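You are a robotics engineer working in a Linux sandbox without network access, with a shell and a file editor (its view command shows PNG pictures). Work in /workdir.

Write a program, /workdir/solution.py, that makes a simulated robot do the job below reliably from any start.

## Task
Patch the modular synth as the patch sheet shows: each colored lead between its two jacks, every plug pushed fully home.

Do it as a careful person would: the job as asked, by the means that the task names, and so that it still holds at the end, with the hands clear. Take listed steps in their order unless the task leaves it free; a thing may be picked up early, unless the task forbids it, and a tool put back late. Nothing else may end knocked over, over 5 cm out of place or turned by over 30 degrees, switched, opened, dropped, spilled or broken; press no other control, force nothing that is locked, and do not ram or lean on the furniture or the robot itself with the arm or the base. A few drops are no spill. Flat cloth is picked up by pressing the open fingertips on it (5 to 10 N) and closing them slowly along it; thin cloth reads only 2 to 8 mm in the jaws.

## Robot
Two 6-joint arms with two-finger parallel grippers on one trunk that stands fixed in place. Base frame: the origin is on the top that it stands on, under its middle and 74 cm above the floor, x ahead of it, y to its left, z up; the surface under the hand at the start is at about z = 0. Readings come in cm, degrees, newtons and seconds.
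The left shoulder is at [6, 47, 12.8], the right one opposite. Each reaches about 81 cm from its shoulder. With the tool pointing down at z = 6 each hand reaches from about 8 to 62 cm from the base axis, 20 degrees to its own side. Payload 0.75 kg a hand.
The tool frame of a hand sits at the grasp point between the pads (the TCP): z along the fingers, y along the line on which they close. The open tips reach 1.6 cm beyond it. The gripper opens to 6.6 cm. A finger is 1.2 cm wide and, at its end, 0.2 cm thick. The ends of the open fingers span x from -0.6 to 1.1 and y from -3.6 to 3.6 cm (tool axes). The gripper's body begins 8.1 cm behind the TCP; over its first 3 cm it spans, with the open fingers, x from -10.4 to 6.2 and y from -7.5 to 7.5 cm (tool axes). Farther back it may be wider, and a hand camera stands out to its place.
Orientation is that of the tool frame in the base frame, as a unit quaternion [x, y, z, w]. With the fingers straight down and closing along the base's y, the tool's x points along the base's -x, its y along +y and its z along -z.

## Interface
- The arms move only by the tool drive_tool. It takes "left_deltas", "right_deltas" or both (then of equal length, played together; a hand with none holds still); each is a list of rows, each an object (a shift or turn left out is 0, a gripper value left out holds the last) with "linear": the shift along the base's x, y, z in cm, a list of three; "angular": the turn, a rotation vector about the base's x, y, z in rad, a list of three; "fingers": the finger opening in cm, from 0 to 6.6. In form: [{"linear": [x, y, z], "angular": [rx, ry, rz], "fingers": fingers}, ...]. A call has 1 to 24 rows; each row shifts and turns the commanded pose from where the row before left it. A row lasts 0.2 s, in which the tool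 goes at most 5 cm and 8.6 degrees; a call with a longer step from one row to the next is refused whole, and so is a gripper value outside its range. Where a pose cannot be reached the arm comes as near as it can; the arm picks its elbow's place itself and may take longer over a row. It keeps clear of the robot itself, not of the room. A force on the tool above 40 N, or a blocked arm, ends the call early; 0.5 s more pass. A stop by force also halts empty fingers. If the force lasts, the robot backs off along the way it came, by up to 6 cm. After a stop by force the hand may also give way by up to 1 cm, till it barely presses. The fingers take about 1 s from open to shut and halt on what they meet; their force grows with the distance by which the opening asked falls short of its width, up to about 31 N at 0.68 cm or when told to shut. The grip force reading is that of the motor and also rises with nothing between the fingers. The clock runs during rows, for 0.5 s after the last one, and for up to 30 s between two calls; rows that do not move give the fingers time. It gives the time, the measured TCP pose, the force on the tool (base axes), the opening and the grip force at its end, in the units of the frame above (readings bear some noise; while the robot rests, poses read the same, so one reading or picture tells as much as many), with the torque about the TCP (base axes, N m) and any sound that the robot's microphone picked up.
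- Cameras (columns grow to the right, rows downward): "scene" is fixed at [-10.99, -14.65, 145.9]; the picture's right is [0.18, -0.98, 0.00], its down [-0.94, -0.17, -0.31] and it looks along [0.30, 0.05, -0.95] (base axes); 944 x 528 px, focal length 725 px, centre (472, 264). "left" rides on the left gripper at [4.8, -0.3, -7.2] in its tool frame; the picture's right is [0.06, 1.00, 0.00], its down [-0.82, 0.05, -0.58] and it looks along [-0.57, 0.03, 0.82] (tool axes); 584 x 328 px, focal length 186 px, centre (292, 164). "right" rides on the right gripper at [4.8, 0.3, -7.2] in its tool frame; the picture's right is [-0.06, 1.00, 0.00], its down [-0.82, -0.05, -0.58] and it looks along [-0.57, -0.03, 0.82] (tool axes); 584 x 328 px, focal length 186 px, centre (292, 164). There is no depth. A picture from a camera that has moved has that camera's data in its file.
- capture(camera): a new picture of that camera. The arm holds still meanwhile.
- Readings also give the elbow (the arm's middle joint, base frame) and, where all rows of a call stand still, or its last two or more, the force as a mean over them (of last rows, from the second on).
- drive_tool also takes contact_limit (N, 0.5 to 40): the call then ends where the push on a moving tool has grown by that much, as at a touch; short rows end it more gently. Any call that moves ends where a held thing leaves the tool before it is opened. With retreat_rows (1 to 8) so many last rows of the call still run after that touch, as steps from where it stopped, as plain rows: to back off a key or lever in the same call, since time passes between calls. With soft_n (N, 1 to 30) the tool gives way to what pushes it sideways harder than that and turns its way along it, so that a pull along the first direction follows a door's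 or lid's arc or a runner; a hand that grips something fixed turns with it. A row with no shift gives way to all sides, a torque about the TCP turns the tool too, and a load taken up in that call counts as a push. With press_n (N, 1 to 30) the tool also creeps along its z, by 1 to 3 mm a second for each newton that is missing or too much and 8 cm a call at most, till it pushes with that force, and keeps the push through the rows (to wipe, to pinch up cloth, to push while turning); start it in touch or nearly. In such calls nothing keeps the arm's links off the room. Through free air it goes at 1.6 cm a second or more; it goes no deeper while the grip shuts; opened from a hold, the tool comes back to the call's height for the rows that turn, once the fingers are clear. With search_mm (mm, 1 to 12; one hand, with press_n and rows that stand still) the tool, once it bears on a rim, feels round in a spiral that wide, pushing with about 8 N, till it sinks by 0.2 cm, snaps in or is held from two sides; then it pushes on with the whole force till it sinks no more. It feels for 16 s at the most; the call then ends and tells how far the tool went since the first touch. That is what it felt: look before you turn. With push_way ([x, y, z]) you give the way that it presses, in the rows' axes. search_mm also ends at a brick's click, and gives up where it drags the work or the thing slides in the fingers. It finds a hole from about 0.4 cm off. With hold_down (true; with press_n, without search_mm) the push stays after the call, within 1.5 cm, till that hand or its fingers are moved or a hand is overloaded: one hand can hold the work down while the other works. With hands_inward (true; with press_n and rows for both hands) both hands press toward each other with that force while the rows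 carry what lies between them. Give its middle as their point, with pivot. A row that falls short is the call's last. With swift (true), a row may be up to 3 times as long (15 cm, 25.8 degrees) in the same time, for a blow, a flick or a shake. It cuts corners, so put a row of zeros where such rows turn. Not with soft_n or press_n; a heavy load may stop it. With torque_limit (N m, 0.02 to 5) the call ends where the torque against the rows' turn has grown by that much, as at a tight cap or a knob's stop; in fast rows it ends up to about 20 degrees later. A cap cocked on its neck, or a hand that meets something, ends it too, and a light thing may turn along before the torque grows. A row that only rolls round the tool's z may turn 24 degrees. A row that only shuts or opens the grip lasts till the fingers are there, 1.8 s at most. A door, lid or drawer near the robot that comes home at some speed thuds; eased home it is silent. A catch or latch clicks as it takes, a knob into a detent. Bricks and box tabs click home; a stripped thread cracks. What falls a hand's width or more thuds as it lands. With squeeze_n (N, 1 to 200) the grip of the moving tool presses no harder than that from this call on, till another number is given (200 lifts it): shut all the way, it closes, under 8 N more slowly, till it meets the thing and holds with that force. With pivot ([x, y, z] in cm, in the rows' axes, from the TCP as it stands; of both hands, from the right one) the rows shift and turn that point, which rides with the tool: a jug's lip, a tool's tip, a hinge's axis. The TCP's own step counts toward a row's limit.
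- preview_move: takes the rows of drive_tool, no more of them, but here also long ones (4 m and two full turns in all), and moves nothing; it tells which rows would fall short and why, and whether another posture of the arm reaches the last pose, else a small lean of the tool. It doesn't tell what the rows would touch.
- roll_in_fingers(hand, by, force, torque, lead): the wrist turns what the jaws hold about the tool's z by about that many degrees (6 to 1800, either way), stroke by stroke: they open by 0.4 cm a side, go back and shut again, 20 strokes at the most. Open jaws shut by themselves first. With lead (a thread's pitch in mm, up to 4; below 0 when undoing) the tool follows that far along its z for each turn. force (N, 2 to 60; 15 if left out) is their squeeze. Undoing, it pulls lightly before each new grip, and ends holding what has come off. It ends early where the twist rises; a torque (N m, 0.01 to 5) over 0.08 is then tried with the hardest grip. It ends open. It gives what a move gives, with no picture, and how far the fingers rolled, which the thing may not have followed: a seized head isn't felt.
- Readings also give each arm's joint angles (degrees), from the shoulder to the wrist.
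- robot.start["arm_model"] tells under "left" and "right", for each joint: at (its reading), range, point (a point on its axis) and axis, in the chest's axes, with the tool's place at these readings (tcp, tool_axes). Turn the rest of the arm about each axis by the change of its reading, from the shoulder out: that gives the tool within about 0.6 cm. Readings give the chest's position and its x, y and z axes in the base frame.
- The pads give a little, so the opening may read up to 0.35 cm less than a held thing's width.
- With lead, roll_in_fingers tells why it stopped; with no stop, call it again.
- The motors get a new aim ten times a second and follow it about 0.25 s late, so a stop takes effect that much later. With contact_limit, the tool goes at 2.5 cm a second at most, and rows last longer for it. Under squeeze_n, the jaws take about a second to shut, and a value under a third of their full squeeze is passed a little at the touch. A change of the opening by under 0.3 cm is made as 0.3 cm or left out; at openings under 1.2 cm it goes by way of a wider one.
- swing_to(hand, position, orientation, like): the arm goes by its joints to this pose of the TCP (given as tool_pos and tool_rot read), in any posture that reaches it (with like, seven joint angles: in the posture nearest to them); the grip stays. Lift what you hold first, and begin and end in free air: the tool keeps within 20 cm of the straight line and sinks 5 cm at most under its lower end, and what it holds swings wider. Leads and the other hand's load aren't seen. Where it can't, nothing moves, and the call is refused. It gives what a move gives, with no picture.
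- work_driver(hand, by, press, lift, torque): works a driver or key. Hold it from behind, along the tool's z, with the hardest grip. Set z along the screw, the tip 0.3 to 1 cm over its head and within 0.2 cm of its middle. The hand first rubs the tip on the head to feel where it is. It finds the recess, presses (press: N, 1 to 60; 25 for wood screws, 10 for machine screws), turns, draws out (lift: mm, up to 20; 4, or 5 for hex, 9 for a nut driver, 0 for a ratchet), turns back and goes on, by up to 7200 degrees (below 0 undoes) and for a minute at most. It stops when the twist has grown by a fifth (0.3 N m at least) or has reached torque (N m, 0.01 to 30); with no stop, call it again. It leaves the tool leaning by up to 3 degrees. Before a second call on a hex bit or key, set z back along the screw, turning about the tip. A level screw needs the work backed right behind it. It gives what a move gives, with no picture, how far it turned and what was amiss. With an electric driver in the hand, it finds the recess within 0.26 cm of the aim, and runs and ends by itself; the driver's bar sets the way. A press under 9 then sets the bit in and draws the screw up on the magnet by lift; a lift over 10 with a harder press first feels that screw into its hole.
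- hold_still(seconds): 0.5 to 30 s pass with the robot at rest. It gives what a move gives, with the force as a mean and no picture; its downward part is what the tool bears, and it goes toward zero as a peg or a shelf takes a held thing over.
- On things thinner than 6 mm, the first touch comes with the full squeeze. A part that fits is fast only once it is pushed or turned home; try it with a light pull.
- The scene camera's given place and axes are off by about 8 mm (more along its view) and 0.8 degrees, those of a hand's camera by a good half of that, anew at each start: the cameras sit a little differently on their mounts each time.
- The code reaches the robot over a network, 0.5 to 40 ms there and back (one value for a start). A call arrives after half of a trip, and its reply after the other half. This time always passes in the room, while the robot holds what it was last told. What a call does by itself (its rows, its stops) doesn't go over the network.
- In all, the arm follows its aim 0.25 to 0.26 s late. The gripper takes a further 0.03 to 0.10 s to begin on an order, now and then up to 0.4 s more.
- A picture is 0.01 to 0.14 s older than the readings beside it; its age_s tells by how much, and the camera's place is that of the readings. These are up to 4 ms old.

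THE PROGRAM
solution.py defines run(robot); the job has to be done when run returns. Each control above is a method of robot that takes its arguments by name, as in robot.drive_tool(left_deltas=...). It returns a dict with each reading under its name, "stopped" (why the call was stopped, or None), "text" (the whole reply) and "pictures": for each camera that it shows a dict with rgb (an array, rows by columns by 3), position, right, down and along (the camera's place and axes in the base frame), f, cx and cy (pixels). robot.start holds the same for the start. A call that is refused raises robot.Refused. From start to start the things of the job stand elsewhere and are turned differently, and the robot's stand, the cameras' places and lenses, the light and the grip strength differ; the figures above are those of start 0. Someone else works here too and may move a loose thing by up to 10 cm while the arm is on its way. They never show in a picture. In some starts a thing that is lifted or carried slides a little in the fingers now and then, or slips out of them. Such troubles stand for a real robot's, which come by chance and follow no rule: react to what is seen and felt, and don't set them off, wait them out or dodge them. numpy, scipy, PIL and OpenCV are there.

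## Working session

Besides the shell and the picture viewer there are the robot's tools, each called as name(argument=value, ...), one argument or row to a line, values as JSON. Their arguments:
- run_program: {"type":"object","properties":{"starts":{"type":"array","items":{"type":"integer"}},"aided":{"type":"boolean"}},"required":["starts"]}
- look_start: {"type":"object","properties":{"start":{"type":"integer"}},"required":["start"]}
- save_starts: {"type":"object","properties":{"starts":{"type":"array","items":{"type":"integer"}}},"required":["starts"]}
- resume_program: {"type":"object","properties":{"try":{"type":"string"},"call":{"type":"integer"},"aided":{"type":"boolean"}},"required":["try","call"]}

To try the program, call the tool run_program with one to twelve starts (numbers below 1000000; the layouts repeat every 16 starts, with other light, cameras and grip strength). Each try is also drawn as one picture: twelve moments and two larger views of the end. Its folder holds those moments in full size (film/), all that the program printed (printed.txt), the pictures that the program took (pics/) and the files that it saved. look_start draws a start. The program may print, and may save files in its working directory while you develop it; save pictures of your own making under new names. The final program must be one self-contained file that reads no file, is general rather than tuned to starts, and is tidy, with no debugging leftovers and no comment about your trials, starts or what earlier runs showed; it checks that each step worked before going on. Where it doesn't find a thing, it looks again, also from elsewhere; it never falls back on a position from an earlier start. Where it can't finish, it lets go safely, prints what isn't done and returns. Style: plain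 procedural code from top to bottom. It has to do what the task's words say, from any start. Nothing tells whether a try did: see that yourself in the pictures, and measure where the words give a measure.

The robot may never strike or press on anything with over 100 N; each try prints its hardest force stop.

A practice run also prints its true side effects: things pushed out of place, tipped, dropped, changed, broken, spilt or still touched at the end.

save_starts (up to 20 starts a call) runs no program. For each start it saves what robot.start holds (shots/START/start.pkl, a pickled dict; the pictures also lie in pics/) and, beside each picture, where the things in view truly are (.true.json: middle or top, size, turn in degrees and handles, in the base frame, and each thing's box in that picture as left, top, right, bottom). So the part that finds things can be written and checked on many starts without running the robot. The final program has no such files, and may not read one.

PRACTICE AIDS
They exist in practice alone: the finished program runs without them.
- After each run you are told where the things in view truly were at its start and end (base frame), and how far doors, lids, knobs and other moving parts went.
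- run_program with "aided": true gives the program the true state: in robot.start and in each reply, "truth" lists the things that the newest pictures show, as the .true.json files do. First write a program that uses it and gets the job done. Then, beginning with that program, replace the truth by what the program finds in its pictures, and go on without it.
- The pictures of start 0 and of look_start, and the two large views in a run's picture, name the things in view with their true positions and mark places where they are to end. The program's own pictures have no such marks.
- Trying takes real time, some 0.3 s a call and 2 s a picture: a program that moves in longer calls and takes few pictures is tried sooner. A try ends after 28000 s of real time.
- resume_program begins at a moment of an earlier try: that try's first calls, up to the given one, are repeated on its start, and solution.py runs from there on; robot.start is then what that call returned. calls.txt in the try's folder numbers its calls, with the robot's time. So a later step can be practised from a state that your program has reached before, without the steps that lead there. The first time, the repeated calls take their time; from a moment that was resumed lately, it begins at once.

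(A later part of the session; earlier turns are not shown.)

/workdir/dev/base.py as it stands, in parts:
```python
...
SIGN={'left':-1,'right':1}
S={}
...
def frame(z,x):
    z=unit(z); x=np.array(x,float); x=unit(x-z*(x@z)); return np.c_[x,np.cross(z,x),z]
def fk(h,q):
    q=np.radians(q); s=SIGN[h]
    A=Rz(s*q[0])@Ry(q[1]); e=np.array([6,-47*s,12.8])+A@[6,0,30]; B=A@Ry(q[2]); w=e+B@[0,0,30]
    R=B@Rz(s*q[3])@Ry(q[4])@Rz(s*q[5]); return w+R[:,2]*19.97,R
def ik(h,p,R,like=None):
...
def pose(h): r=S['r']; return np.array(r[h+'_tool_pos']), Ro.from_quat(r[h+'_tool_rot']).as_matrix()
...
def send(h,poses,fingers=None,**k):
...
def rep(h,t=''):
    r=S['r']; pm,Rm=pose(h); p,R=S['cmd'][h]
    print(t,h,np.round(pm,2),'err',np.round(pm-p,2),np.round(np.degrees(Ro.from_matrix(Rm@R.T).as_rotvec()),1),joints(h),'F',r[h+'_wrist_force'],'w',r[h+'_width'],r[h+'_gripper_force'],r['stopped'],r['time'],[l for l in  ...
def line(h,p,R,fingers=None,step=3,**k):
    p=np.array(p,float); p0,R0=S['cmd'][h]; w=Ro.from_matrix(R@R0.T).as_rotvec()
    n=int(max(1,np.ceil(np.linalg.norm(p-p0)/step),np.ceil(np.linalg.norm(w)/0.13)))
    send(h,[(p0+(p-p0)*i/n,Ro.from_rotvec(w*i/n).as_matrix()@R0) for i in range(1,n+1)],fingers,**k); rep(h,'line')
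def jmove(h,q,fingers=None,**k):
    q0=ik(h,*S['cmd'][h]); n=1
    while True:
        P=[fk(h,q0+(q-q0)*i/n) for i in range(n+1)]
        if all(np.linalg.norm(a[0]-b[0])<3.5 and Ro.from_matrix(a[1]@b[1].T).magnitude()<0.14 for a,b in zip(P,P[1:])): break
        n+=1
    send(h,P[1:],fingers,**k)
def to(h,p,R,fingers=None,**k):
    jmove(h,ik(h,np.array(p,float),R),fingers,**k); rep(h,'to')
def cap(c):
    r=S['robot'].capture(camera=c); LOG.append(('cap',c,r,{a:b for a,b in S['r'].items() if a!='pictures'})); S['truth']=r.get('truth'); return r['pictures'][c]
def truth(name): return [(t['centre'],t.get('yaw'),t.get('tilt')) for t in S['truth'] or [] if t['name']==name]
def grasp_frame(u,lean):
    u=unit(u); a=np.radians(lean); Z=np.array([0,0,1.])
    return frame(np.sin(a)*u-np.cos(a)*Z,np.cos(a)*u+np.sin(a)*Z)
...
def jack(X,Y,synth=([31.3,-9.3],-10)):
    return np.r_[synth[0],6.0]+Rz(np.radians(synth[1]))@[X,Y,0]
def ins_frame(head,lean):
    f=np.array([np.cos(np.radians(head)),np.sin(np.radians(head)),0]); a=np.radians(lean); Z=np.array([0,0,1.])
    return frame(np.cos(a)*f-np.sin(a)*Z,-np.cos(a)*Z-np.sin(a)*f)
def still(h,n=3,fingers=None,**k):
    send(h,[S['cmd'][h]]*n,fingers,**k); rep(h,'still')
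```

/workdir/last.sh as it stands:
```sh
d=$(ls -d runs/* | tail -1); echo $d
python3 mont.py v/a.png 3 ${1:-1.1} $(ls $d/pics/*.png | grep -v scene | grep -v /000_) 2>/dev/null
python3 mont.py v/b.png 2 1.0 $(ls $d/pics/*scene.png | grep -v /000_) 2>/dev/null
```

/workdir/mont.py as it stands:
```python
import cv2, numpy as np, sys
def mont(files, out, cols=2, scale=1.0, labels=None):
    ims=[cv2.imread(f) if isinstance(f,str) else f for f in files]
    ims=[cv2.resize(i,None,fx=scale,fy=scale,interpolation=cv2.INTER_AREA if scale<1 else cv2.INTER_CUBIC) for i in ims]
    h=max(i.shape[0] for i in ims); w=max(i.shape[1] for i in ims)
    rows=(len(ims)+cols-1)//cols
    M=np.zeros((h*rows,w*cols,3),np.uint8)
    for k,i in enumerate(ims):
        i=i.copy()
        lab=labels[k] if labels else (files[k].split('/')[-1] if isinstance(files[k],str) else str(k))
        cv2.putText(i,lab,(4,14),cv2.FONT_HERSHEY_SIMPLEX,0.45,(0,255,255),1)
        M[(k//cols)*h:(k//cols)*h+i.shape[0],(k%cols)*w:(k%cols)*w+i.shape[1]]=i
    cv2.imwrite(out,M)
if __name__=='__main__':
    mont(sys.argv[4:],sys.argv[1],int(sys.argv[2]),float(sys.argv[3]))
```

View /workdir/v/a.png

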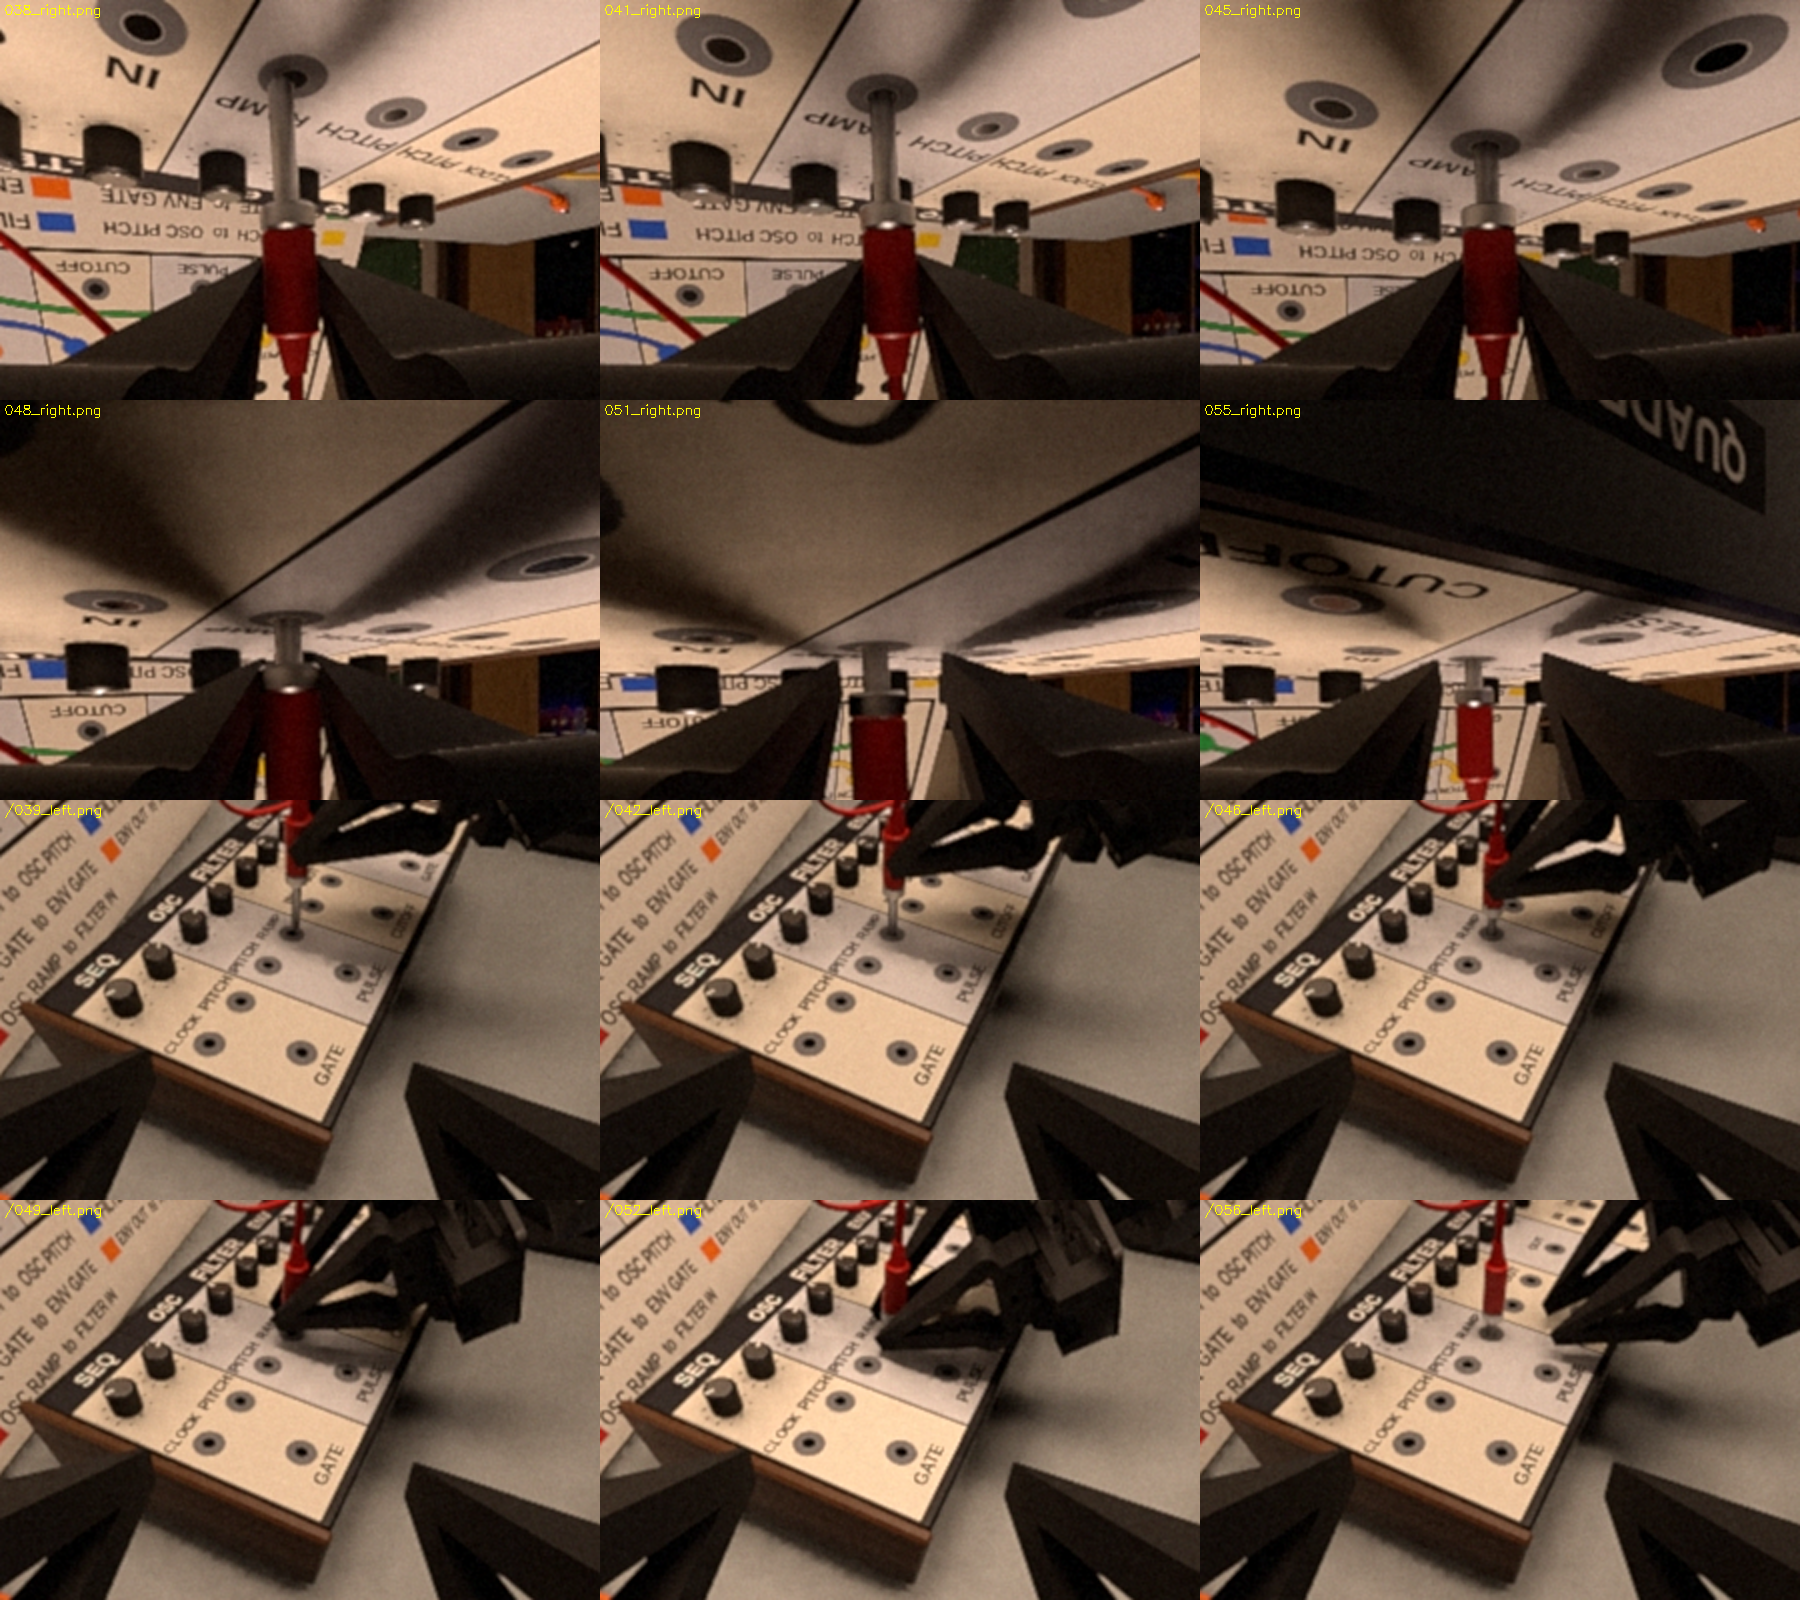

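View /workdir/runs/007_start0/film.png

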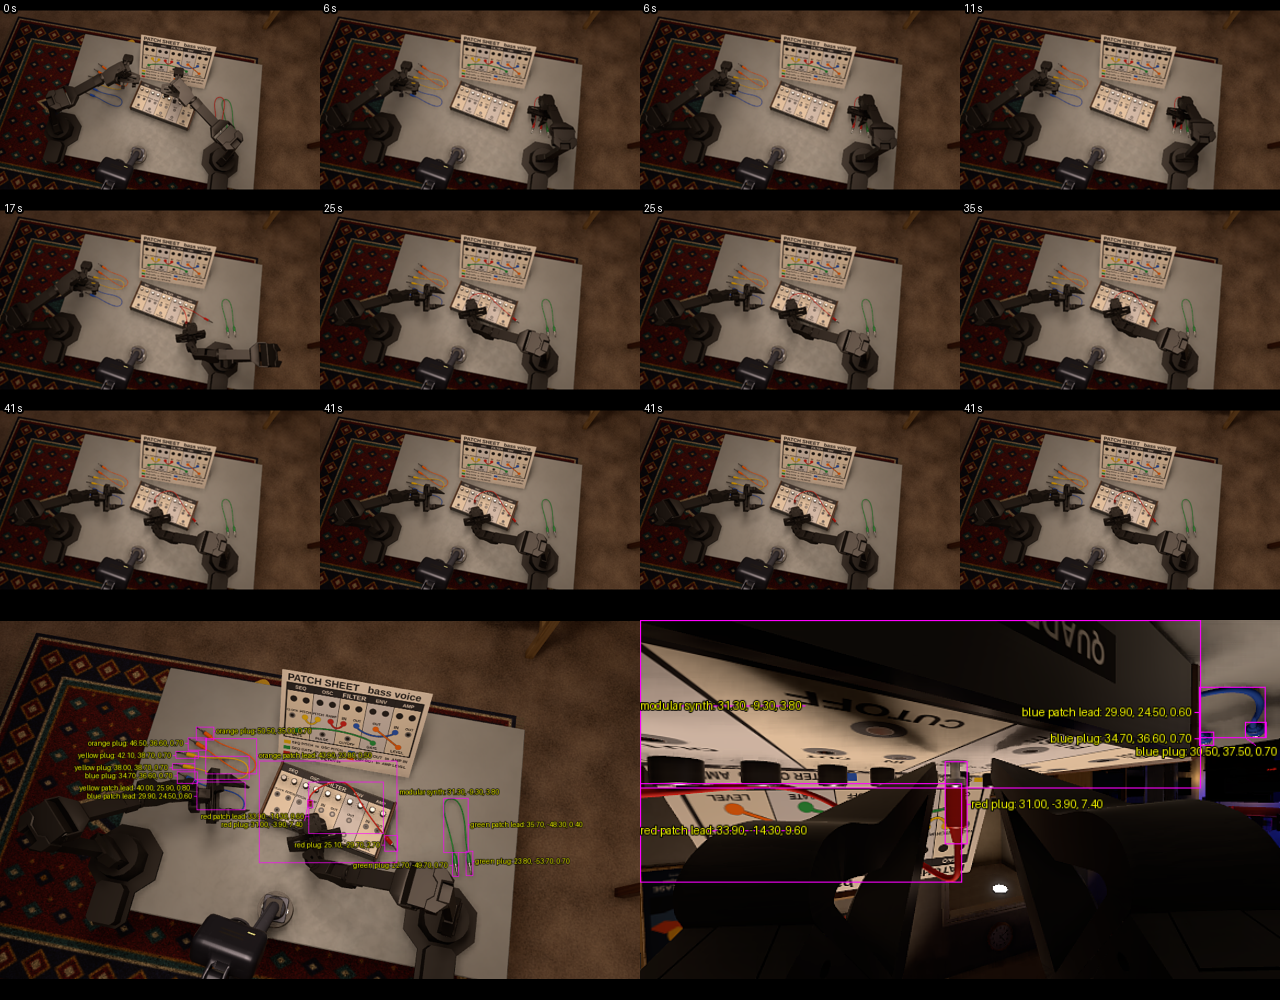

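```bash
cd /workdir; tail -1 runs/007_start0/calls.txt; cat >> dev/base.py <<'E'
def settle(h,p,R,n=4,tol=0.08):
    p=np.array(p,float)
    for i in range(n):
        pm,Rm=pose(h); e=p-pm
        if np.linalg.norm(e)<tol: break
        pc,Rc=S['cmd'][h]
        send(h,[(pc+e,R)])
    rep(h,'settle')
E
cat > dev/e5.py <<'E'
def main(robot):
    h='right'
    J=jack(-1.2,5.25)
    def plug(pic=True):
        cap('left'); t=max(truth('red plug'),key=lambda t:t[0][2]); print('   plug',np.round(np.array(t[0])-J,2),t[1:]); return np.array(t[0])
    R=ins_frame(15,35)
    p,_=pose(h)
    line(h,p+[0,0,4],R)
    G=np.array([32.07,-5.92,11.9])
    line(h,G,R); settle(h,G,R); cap('right')
    still(h,6,0.5); cap('right'); plug()
    for i in range(16):
        pm,_=pose(h); pc,_=S['cmd'][h]
        e=G-pm; e[2]=-0.35
        line(h,pc+e*[0.8,0.8,1],R); plug()
        if S['r']['stopped']: break
    cap('right')
E
cat dev/base.py dev/e5.py > solution.py
```

```text
50 41.0 s capture
```

resume_program(
  try="007_start0",
  call=47,
  aided=true,
)

```text
start 0: the program ran to its end; ended at 62 s after 43 calls; force stops 0; side effects: modular red lead b is still touched; modular red lead is still touched; picture: runs/008_start0/film.png
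truly, at the start (base frame, cm): yellow patch lead middle [40.0, 25.9, 0.8]; yellow plug middle [38.0, 38.7, 0.7], turned -180.0 degrees; yellow plug middle [42.1, 38.7, 0.7], turned 179.0 degrees; green patch lead middle [35.7, -48.3, 0.4]; green plug middle [23.8, -53.6, 0.7], turned -75.0 degrees; green plug middle [22.7, -49.7, 0.7], turned -74.0 degrees; red patch lead middle [36.3, -43.0, 0.6]; red plug middle [23.4, -45.4, 0.7], turned -90.0 degrees; red plug middle [23.4, -40.6, 0.7], turned -99.0 degrees; blue patch lead middle [29.9, 24.5, 0.6]; blue plug middle [30.5, 37.5, 0.7], turned 168.0 degrees; blue plug middle [34.7, 36.6, 0.7], turned 164.0 degrees; orange patch lead middle [43.9, 23.8, 0.5]; orange plug middle [46.5, 36.6, 0.7], turned 158.0 degrees; orange plug middle [50.5, 35.0, 0.7], turned 155.0 degrees; modular synth middle [31.3, -9.3, 3.8], turned -100.0 degrees
truly, at the end (base frame, cm): yellow patch lead middle [40.0, 25.9, 0.8]; yellow plug middle [38.0, 38.7, 0.7], turned -180.0 degrees; yellow plug middle [42.1, 38.7, 0.7], turned 179.0 degrees; green patch lead middle [35.7, -48.3, 0.4]; green plug middle [23.8, -53.7, 0.7], turned -75.0 degrees; green plug middle [22.7, -49.7, 0.7], turned -74.0 degrees; red patch lead middle [34.0, -14.6, 9.3]; red plug middle [24.9, -29.7, 2.6], turned 33.0 degrees; red plug middle [31.0, -3.9, 6.3], turned -72.0 degrees; blue patch lead middle [29.9, 24.5, 0.6]; blue plug middle [34.7, 36.6, 0.7], turned 164.0 degrees; orange patch lead middle [43.9, 23.8, 0.5]; orange plug middle [46.5, 36.6, 0.7], turned 158.0 degrees; orange plug middle [50.5, 35.0, 0.7], turned 155.0 degrees; modular synth middle [31.3, -9.3, 3.8], turned -100.0 degrees; patch sheet middle [57.2, -11.1, 13.3], turned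 -90.0 degrees
3  0.02  1.4 ] (-55.0, 0)
line right [32.28 -5.95 11.56] err [ 0.1  -0.09  1.22] [ 0.8 -0.5  0. ] [ 74.1  15.2 110.1 -73.1  47.4 109.4] F [0.7, -0.1, 5.1] w 0.46 0.3 None 53.0 []
   plug [-0.03  0.02  1.4 ] (-55.0, 0)
line right [32.3  -5.88 11.56] err [ 0.29 -0.05  1.57] [ 1.1 -0.8  0. ] [ 74.2  15.4 110.2 -73.9  47.4 110.3] F [0.5, 0.5, 7.4] w 0.46 0.1 None 53.8 []
   plug [-0.03  0.02  1.4 ] (-55.0, 1)
line right [32.31 -5.85 11.55] err [0.48 0.01 1.91] [ 1.4 -1.2 -0.1] [ 74.3  15.5 110.2 -74.5  47.6 111.2] F [1.1, -0.2, 9.5] w 0.48 0.6 None 54.6 []
   plug [0.07 0.02 1.4 ] (-55.0, 1)
line right [32.31 -5.87 11.55] err [0.67 0.05 2.26] [ 1.7 -1.5 -0.1] [ 74.4  15.5 110.6 -75.4  47.6 112.3] F [1.2, 0.9, 11.7] w 0.47 0.9 None 55.3 []
   plug [0.07 0.02 1.4 ] (-55.0, 1)
line right [32.25 -5.84 11.53] err [0.81 0.12 2.59] [ 2.  -1.9 -0.1] [ 74.6  15.5 110.8 -76.1  47.8 113.2] F [2.7, 1.5, 14.8] w 0.48 0.7 None 56.1 []
   plug [-0.03  0.02  1.3 ] (-56.0, 1)
line right [32.27 -5.82 11.53] err [0.97 0.2  2.94] [ 2.3 -2.1 -0.2] [ 74.7  15.6 110.9 -76.8  47.9 114.1] F [2.4, 0.7, 16.2] w 0.49 1.1 None 56.9 []
   plug [-0.03  0.02  1.3 ] (-56.0, 1)
line right [32.25 -5.85 11.52] err [1.11 0.25 3.28] [ 2.7 -2.4 -0.3] [ 74.7  15.6 111.3 -77.7  47.9 115.2] F [3.5, 1.1, 18.4] w 0.48 0.5 None 57.6 []
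   plug [-0.03  0.02  1.3 ] (-56.0, 1)
line right [32.2  -5.89 11.49] err [1.2  0.27 3.6 ] [ 3.  -2.7 -0.3] [ 74.9  15.6 111.6 -78.3  48.1 116.1] F [3.0, 1.0, 19.4] w 0.48 0.9 None 58.4 []
   plug [-0.03  0.02  1.3 ] (-57.0, 1)
line right [32.   -6.04 10.56] err [1.11 0.14 3.02] [ 2.4 -2.4 -0.5] [ 75.1  16.5 112.1 -78.6  48.1 117.2] F [3.8, 1.2, 16.1] w 0.48 0.1 None 59.3 ['heard: snap']
   plug [-0.03  0.02  0.3 ] (-72.0, 1)
line right [32.03 -5.99 10.56] err [1.08 0.1  3.37] [ 2.5 -2.7 -0.4] [ 75.2  16.7 112.1 -79.1  48.3 117.7] F [2.3, -2.5, 19.3] w 0.49 1.0 None 60.0 []
   plug [-0.03  0.02  0.3 ] (-72.0, 1)
line right [32.05 -5.92 10.53] err [1.07 0.11 3.69] [ 2.8 -3.  -0.5] [ 75.2  16.8 112.1 -79.7  48.3 118.5] F [0.5, -5.3, 23.2] w 0.51 1.9 None 60.8 []
   plug [-0.03  0.02  0.3 ] (-72.0, 1)
line right [32.15 -5.89 10.51] err [1.15 0.14 4.02] [ 3.  -3.3 -0.6] [ 75.2  17.  112.1 -80.3  48.4 119.1] F [-0.7, -6.9, 23.9] w 0.53 2.5 None 61.6 []
   plug [-0.03  0.02  0.3 ] (-72.0, 1)
line right [32.19 -5.84 10.51] err [1.26 0.22 4.37] [ 3.4 -3.5 -0.7] [ 75.2  17.1 112.1 -80.8  48.5 119.8] F [0.4, -7.3, 26.2] w 0.54 2.8 None 62.3 []
   plug [-0.03  0.02  0.3 ] (-72.0, 1)
```

```bash
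cd /workdir; python3 - <<'E'
import glob,cv2
from mont import mont
d='runs/008_start0'
R=sorted(glob.glob(d+'/pics/*right.png')); L=sorted(glob.glob(d+'/pics/*left.png')); L=[L[0],L[-6],L[-1]]
mont([cv2.imread(f)[30:200,190:390] for f in R]+[cv2.imread(f)[0:113,230:363].repeat(3,0).repeat(3,1)[::2,::2] for f in L],'v/a.png',3,3.0,[f[-13:] for f in R+L])
E
head -12 runs/008_start0/printed.txt | cut -c1-150
```

```text
line right [27.9  -7.36 11.21] err [-0.41 -0.37 -0.6 ] [-1.3 -0.1  0.4] [ 80.3  12.2 114.9 -70.9  52.  111.2] F [-0.1, -1.1, -3.4] w 2.63 0.1 None 43.
line right [31.57 -6.35 12.05] err [-0.5  -0.43  0.15] [-0.1  0.1 -0.1] [ 75.   13.9 110.5 -71.   48.7 107.4] F [-2.0, -4.8, 1.1] w 2.63 0.0 None 44.8
settle right [32.15 -5.79 11.92] err [-0.47  0.01  0.18] [-0.1 -0.1  0.4] [ 74.3  15.  109.2 -71.3  47.9 106.8] F [0.2, 0.5, -0.2] w 2.63 0.0 None 47.
still right [32.21 -5.83 11.86] err [-0.41 -0.03  0.12] [-0.1  0.2  0.3] [ 74.2  15.  109.2 -71.1  47.7 106.7] F [0.0, 2.3, -0.6] w 0.46 0.3 None 50.0
   plug [-0.03  0.02  1.4 ] (-55.0, 1)
line right [32.22 -5.81 11.85] err [-0.29  0.06  0.46] [-0.1  0.   0.4] [ 74.1  15.  109.2 -71.2  47.6 106.7] F [-0.3, 2.8, 0.8] w 0.46 0.6 None 50.8 
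   plug [-0.03  0.02  1.4 ] (-55.0, 1)
line right [32.19 -5.98 11.62] err [-0.2  -0.02  0.58] [0.2 0.1 0.3] [ 74.1  15.  109.8 -71.9  47.4 107.9] F [0.2, 2.8, 1.9] w 0.46 0.2 None 51.5 []
   plug [-0.03  0.02  1.4 ] (-55.0, 0)
line right [32.21 -5.99 11.6 ] err [-0.08 -0.08  0.91] [ 0.4 -0.1  0.1] [ 74.1  15.  110.  -72.4  47.4 108.5] F [1.5, 1.6, 2.2] w 0.46 0.1 None 52.3 [
   plug [-0.03  0.02  1.4 ] (-55.0, 0)
line right [32.28 -5.95 11.56] err [ 0.1  -0.09  1.22] [ 0.8 -0.5  0. ] [ 74.1  15.2 110.1 -73.1  47.4 109.4] F [0.7, -0.1, 5.1] w 0.46 0.3 None 53.0 
```

View /workdir/v/a.png

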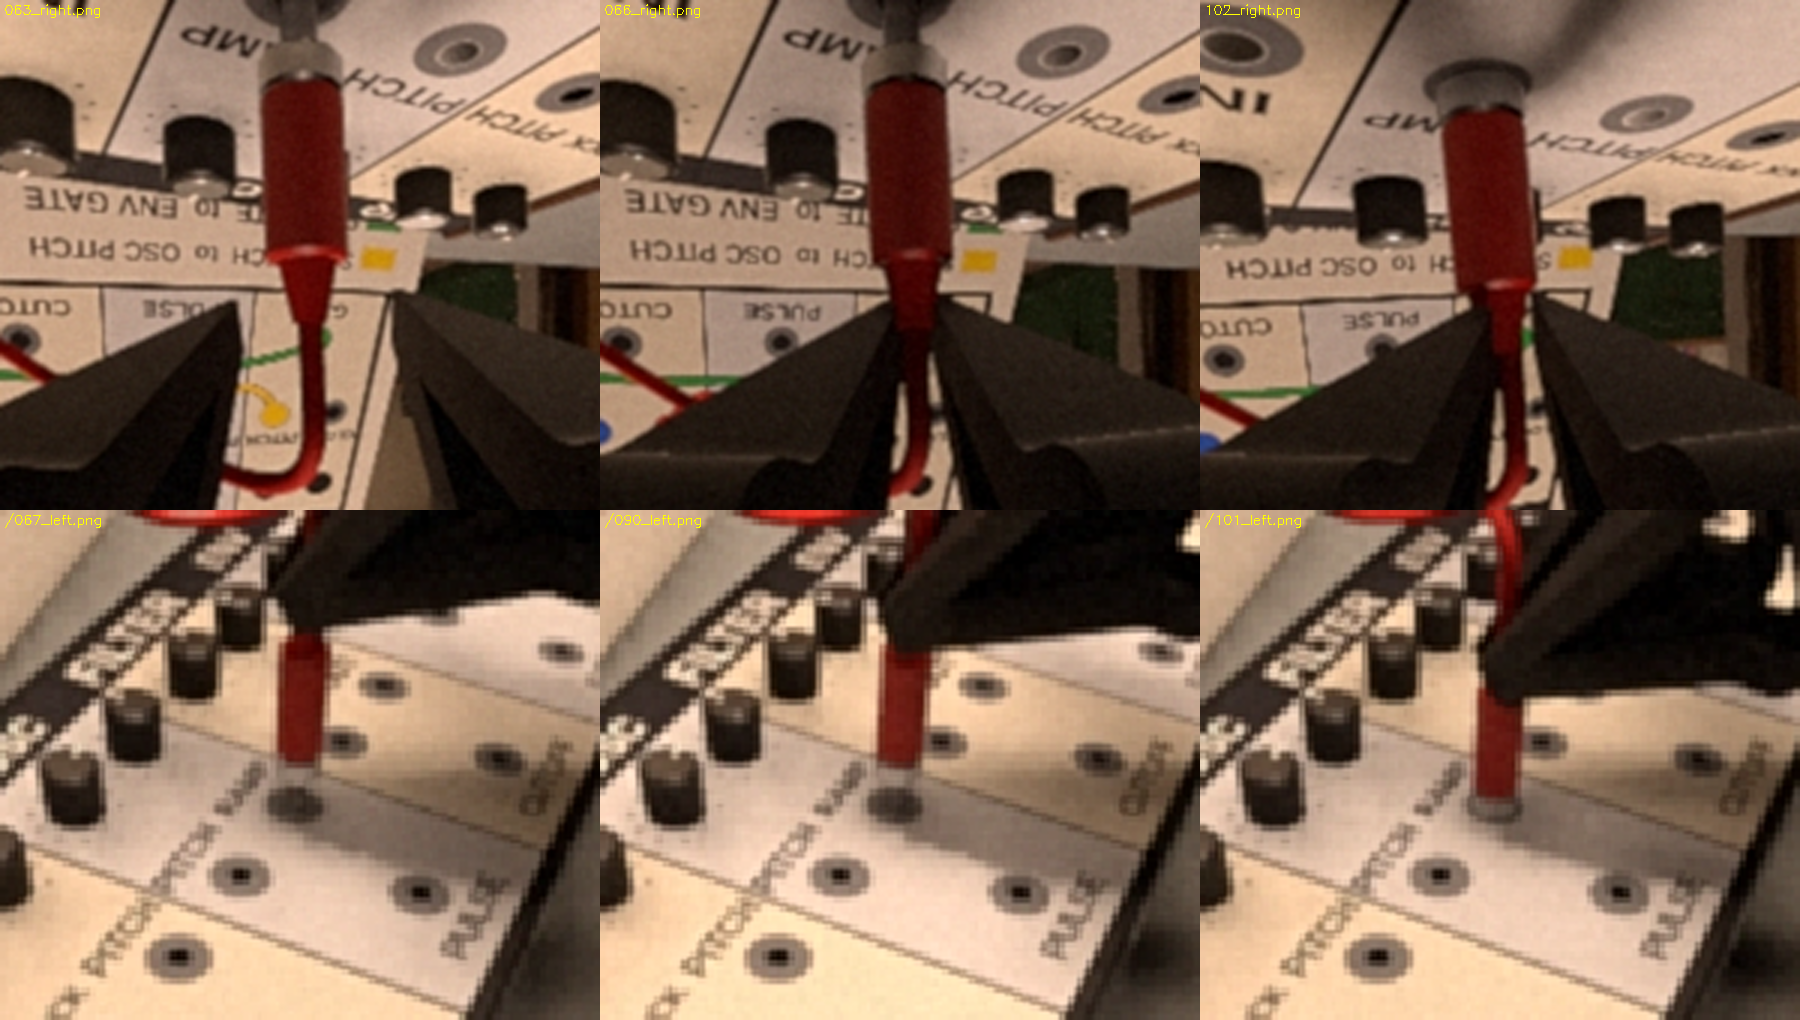

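```bash
cd /workdir; cat >> dev/base.py <<'E'
FLIP=np.diag([-1.,-1,1])
def flip(q): q=q.copy(); q[3]=(q[3]+360)%360-180; q[4]=-q[4]; q[5]=(q[5]+360)%360-180; return q
def swing(h,q):
    p,R=fk(h,q); S['r']=S['robot'].swing_to(hand=h,position=list(p),orientation=list(Ro.from_matrix(R).as_quat()),like=list(np.insert(q,2,0))); S['cmd'][h]=(p,R); rep(h,'swing %s'%np.round(q))
E
cat > dev/e6.py <<'E'
def main(robot):
    h='left'
    to('right',[25,-35,25],frame([0,0,-1],[-1,0,0]))
    u=np.array([np.cos(np.radians(78)),np.sin(np.radians(78)),0]); R=grasp_frame(u,20)@FLIP
    g=np.array([30.5,37.5,0.7])-2.6*u
    to(h,g+[0,0,12],R); cap(h)
    line(h,g+[0,0,4],R,fingers=3.4); cap(h)
    line(h,g+[0,0,-1],R,contact_limit=4,step=0.5); cap(h)
    still(h,6,0); cap(h); print(truth('blue plug'))
    line(h,g+[0,0,8],R); cap(h)
    line(h,g+[0,0,30],R); cap('scene'); print(truth('blue plug'))
    R=ins_frame(-85,20)@FLIP
    q=ik(h,np.array([14,10,33.]),R); print(q,flip(q))
    swing(h,q); cap(h); cap('scene'); print(truth('blue plug'))
    R=ins_frame(-60,20)@FLIP
    q=flip(ik(h,np.array([16,-10,25.]),R))
    swing(h,q); cap(h); cap('scene'); print(truth('blue plug'))
    J=jack(-1.2,-1.75); R=ins_frame(-30,20)@FLIP
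    line(h,J+[-3,2,14],R); cap(h); cap('scene'); print(truth('blue plug'))
    line(h,J+[-1,0.5,7],R); cap(h); cap('scene'); print(J,truth('blue plug'))
E
cat dev/base.py dev/e6.py > solution.py
```

```text
(no output)
```

run_program(
  starts=[0],
  aided=true,
)

```text
start 0: the program crashed; ended at 17 s after 17 calls; force stops 0; side effects: modular blue lead a is still touched; picture: runs/009_start0/film.png
truly, at the start (base frame, cm): yellow patch lead middle [40.0, 25.9, 0.8]; yellow plug middle [38.0, 38.7, 0.7], turned -180.0 degrees; yellow plug middle [42.1, 38.7, 0.7], turned 179.0 degrees; green patch lead middle [35.7, -48.3, 0.4]; green plug middle [23.8, -53.6, 0.7], turned -75.0 degrees; green plug middle [22.7, -49.7, 0.7], turned -74.0 degrees; red patch lead middle [36.3, -43.0, 0.6]; red plug middle [23.4, -45.4, 0.7], turned -90.0 degrees; red plug middle [23.4, -40.6, 0.7], turned -99.0 degrees; blue patch lead middle [29.9, 24.5, 0.6]; blue plug middle [30.5, 37.5, 0.7], turned 168.0 degrees; blue plug middle [34.7, 36.6, 0.7], turned 164.0 degrees; orange patch lead middle [43.9, 23.8, 0.5]; orange plug middle [46.5, 36.6, 0.7], turned 158.0 degrees; orange plug middle [50.5, 35.0, 0.7], turned 155.0 degrees; modular synth middle [31.3, -9.3, 3.8], turned -100.0 degrees
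truly, at the end (base frame, cm): yellow patch lead middle [40.0, 25.9, 0.8]; yellow plug middle [37.9, 38.7, 0.7], turned -180.0 degrees; yellow plug middle [42.1, 38.7, 0.7], turned 179.0 degrees; green patch lead middle [35.7, -48.3, 0.4]; green plug middle [23.8, -53.6, 0.7], turned -75.0 degrees; green plug middle [22.7, -49.7, 0.7], turned -74.0 degrees; red patch lead middle [36.3, -43.0, 0.6]; red plug middle [23.4, -45.4, 0.7], turned -90.0 degrees; red plug middle [23.4, -40.6, 0.7], turned -99.0 degrees; blue patch lead middle [16.4, 2.0, 23.8]; blue plug middle [14.5, 8.8, 29.4], turned -130.0 degrees; blue plug middle [17.5, 2.5, 3.1], turned 129.0 degrees; orange patch lead middle [43.9, 23.8, 0.5]; orange plug middle [46.5, 36.6, 0.7], turned 158.0 degrees; orange plug middle [50.5, 35.0, 0.7], turned 155.0 degrees; modular synth middle [31.3, -9.3, 3.8], turned -100.0 degrees
.6] w 3.4 0.1 None 6.1 []
line left [29.82 34.86  1.84] err [-0.14 -0.1   0.  ] [ 0.8 -0.9 -0.7] [ 40.9   4.9 131.5 -22.9  55.5 133.4] F [-0.8, -0.5, 2.7] w 3.4 0.2 stopped in row 10 (left hand): the force on the tool changed by as much as was asked; the commanded pose now lies on the row's line, as far along as the tool got 8.6 ["stopped in row 10 (left hand): the force on the tool changed by as much as was asked; the commanded pose now lies on the row's line, as far along as the tool got"]
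still left [29.8  34.87  1.84] err [-0.16 -0.09  0.  ] [ 0.8 -0.9 -0.7] [ 40.9   4.9 131.5 -22.9  55.6 133.4] F [-0.4, -0.6, 0.8] w 1.24 30.5 None 10.8 []
[([30.4, 37.5, 0.7], 168.0, 90), ([34.8, 36.6, 0.7], 164.0, 90)]
line left [29.68 35.01  8.18] err [-0.28  0.05 -0.52] [ 1.5 -0.2 -0.6] [ 40.9  -3.6 126.6 -20.2  68.8 127.5] F [-0.6, 0.3, -2.3] w 1.24 30.8 None 11.9 []
line left [29.9  34.78 30.32] err [-0.06 -0.18 -0.38] [ 0.8 -0.6 -0.4] [ 40.7 -11.4  90.7 -19.7 109.5 113.2] F [-1.9, 2.3, -3.0] w 1.24 31.2 None 14.1 []
[([30.5, 37.3, 29.1], 168.0, 90), ([35.6, 37.2, 1.7], 142.0, 59)]
[ 70.83 -31.53 124.74  38.38  21.75 138.73] [  70.83  -31.53  124.74 -141.62  -21.75  -41.27]
swing [ 71. -32. 125.  38.  22. 139.] left [14.24  9.86 32.22] err [ 0.24 -0.14 -0.78] [ 1.2  0.1 -0.1] [ 70.4 -30.6 124.9  38.9  22.2 137.9] F [1.6, -3.2, 1.7] w 1.24 30.6 None 16.8 []
[([14.5, 8.8, 29.4], -130.0, 1), ([17.5, 2.5, 3.1], 129.0, 8)]
Traceback (most recent call last):
  File "solution.py", line 67, in run
    try: main(robot)
         ~~~~^^^^^^^
  File "solution.py", line 105, in main
    swing(h,q); cap(h); cap('scene'); print(truth('blue plug'))
    ~~~~~^^^^^
  File "solution.py", line 88, in swing
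    p,R=fk(h,q); S['r']=S['robot'].swing_to(hand=h,position=list(p),orientation=list(Ro.from_matrix(R).as_quat()),like=list(np.insert(q,2,0))); S['cmd'][h]=(p,R); rep(h,'swing %s'%np.round(q))
                        ~~~~~~~~~~~~~~~~~~~^^^^^^^^^^^^^^^^^^^^^^^^^^^^^^^^^^^^^^^^^^^^^^^^^^^^^^^^^^^^^^^^^^^^^^^^^^^^^^^^^^^^^^^^^^^^^^^^^^^
Refused: it found no way there; nothing moved
```

```bash
cd /workdir; sh last.sh; head -9 runs/009_start0/printed.txt | cut -c1-200
```

```text
runs/009_start0
to right [ 25.18 -34.56  25.56] err [0.18 0.44 0.56] [ 0.3 -0.3 -0.2] [ 32.7 -24.7 109.    0.2  95.3  32.9] F [3.0, 2.2, 2.9] w 6.6 0.1 None 2.0 []
to left [29.81 34.78 13.21] err [-0.15 -0.18  0.51] [ 1.   0.  -0.9] [ 40.8  -8.  120.6 -18.7  78.4 123.3] F [3.4, -2.4, -0.8] w 6.6 0.2 None 4.9 []
line left [29.85 34.81  5.63] err [-0.11 -0.15  0.93] [ 0.7 -0.7 -0.5] [ 40.8  -0.5 128.8 -20.9  63.1 129.6] F [1.2, -0.9, 1.6] w 3.4 0.1 None 6.1 []
line left [29.82 34.86  1.84] err [-0.14 -0.1   0.  ] [ 0.8 -0.9 -0.7] [ 40.9   4.9 131.5 -22.9  55.5 133.4] F [-0.8, -0.5, 2.7] w 3.4 0.2 stopped in row 10 (left hand): the force on the tool changed 
still left [29.8  34.87  1.84] err [-0.16 -0.09  0.  ] [ 0.8 -0.9 -0.7] [ 40.9   4.9 131.5 -22.9  55.6 133.4] F [-0.4, -0.6, 0.8] w 1.24 30.5 None 10.8 []
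[([30.4, 37.5, 0.7], 168.0, 90), ([34.8, 36.6, 0.7], 164.0, 90)]
line left [29.68 35.01  8.18] err [-0.28  0.05 -0.52] [ 1.5 -0.2 -0.6] [ 40.9  -3.6 126.6 -20.2  68.8 127.5] F [-0.6, 0.3, -2.3] w 1.24 30.8 None 11.9 []
line left [29.9  34.78 30.32] err [-0.06 -0.18 -0.38] [ 0.8 -0.6 -0.4] [ 40.7 -11.4  90.7 -19.7 109.5 113.2] F [-1.9, 2.3, -3.0] w 1.24 31.2 None 14.1 []
[([30.5, 37.3, 29.1], 168.0, 90), ([35.6, 37.2, 1.7], 142.0, 59)]
```

View /workdir/v/a.png

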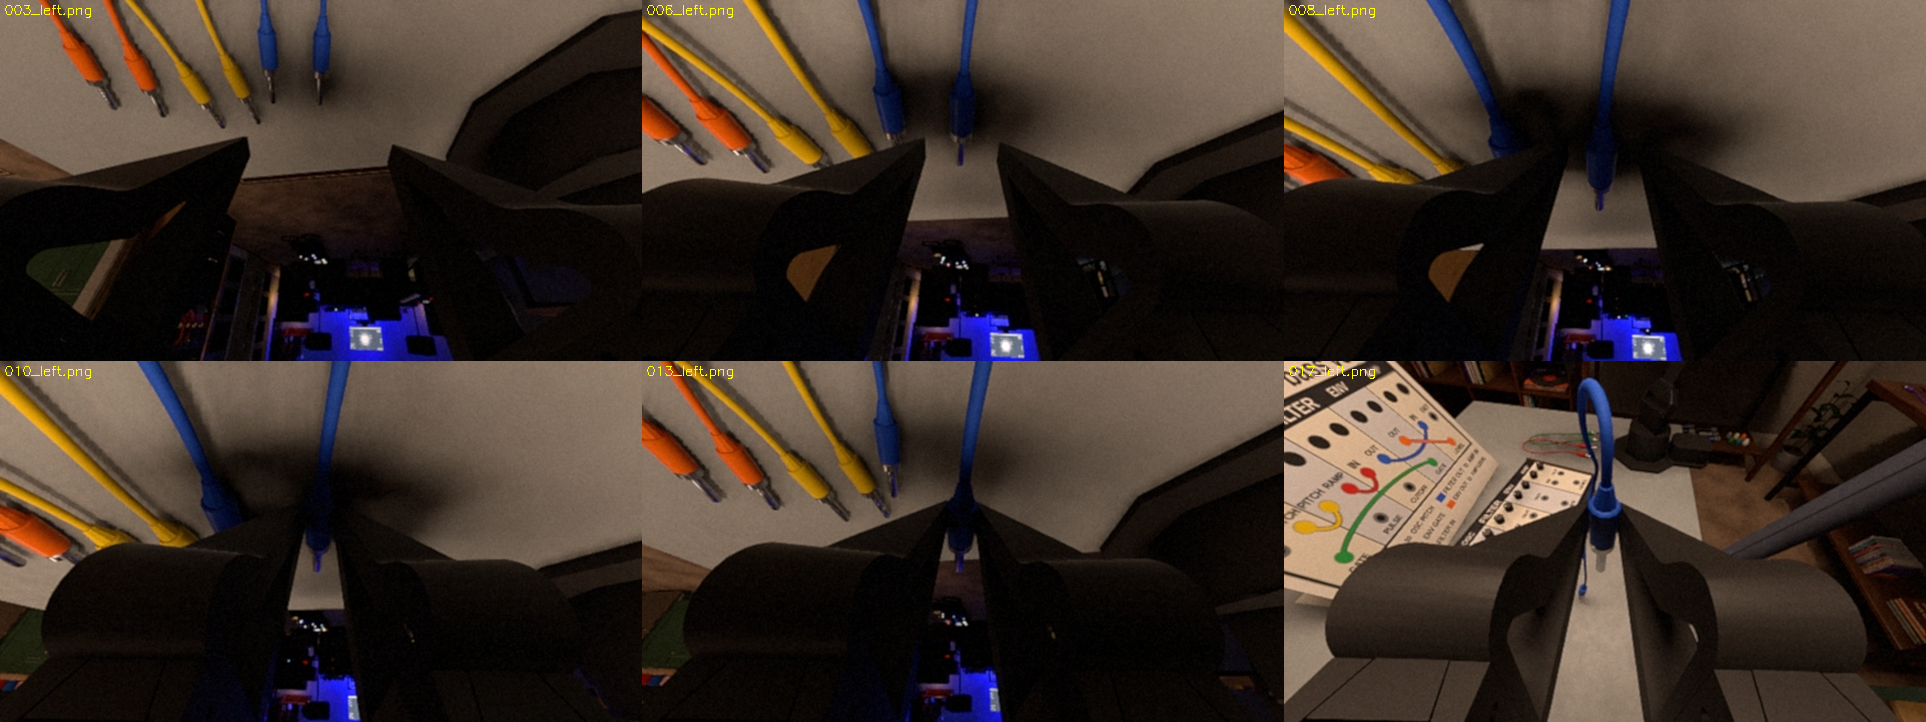

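View /workdir/v/b.png

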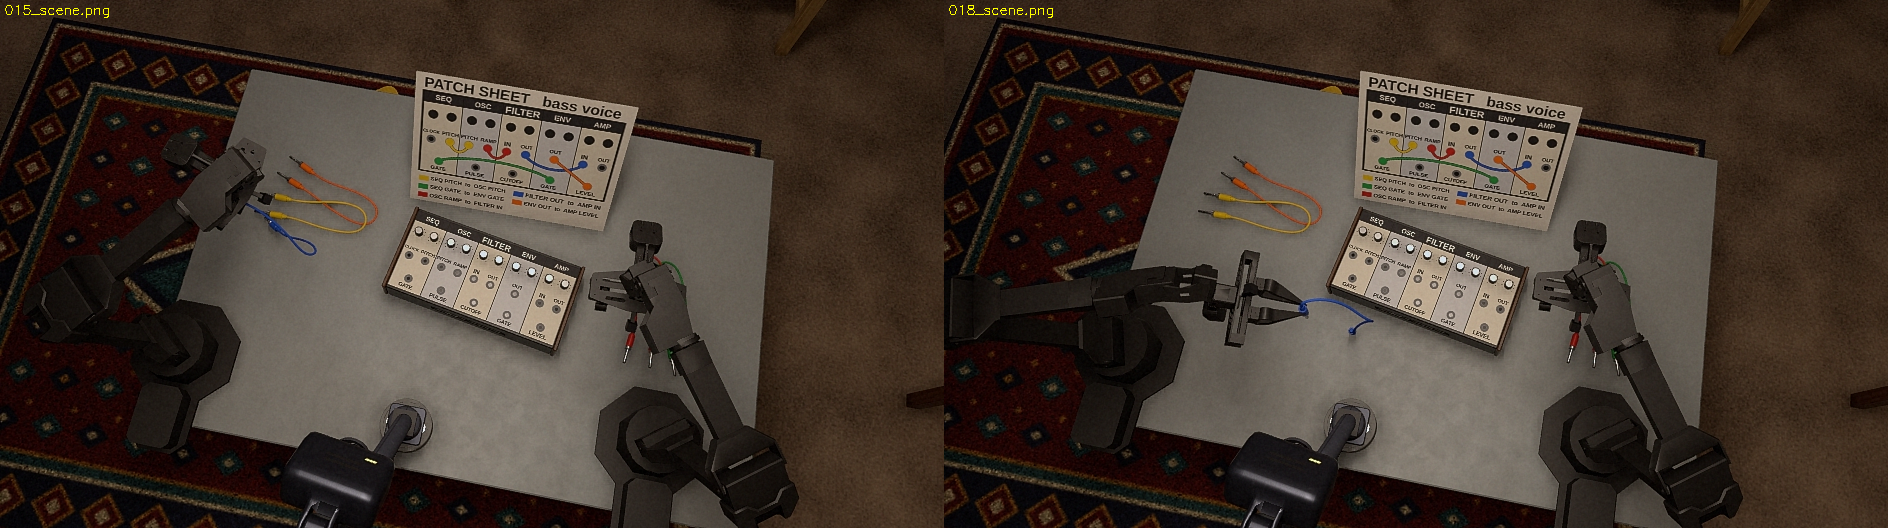

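```bash
cd /workdir; cat > dev/e7.py <<'E'
def main(robot):
    global rep
    rep=lambda *a:None
    sy=[t for t in robot.start['truth'] if t['name']=='modular synth'][0]; syn=(sy['centre'][:2],sy['yaw']+90)
    S['truth']=robot.start['truth']
    D=frame([0,0,-1],[-1,0,0])
    to('left',[25,40,28],D); to('right',[25,-40,28],D)
    for h in ('left','right'):
        s=SIGN[h]
        def view(p,R,f=None):
            q=ik(h,np.array(p,float),R)
            if q is None or q[4]>120 or abs(q[5])>172 or abs(q[3])>170: print('skip',p,q); return
            jmove(h,q,f); cap(h)
        c=jack(0,0,syn)
        view(c+[2,-4*s,20],grasp_frame([-1,0,0],25))
        view(c+[0,-12*s,22],grasp_frame([-1,0,0],10),0)
        view(c+[0,-16*s,14],grasp_frame([0,-s,0],35),6.6)
        view(c+[0,-10*s,10],grasp_frame([-0.7,-s,0],35))
        view(c+[0,-10*s,14],grasp_frame([0,-s,0],0))
        view(c+[-5,-5*s,14],D,1.4)
        view(c+[-8,-5*s,16],ins_frame(15*s,60))
        for Y,hd,z in [(-12,5,9),(-5,15,7),(2,25,7),(8,35,6.5),(0,0,6.5)]:
            view(jack(-2.2,Y*s,syn)+[0,0,z],ins_frame(hd*s+syn[1],35))
        view(jack(-6.8,-7*s,syn)+[0,0,7],ins_frame(25*s+syn[1],35))
        view(c+[-4,-10*s,18],D,6.6)
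        view([30,-38*s,24],grasp_frame([-1,0,0],20))
        view([32,-42*s,14],grasp_frame([-1,0,0] if s>0 else [0,1,0],35))
        view([25,-40*s,28],D)
E
cat dev/base.py dev/e7.py > solution.py
```

```text
(no output)
```

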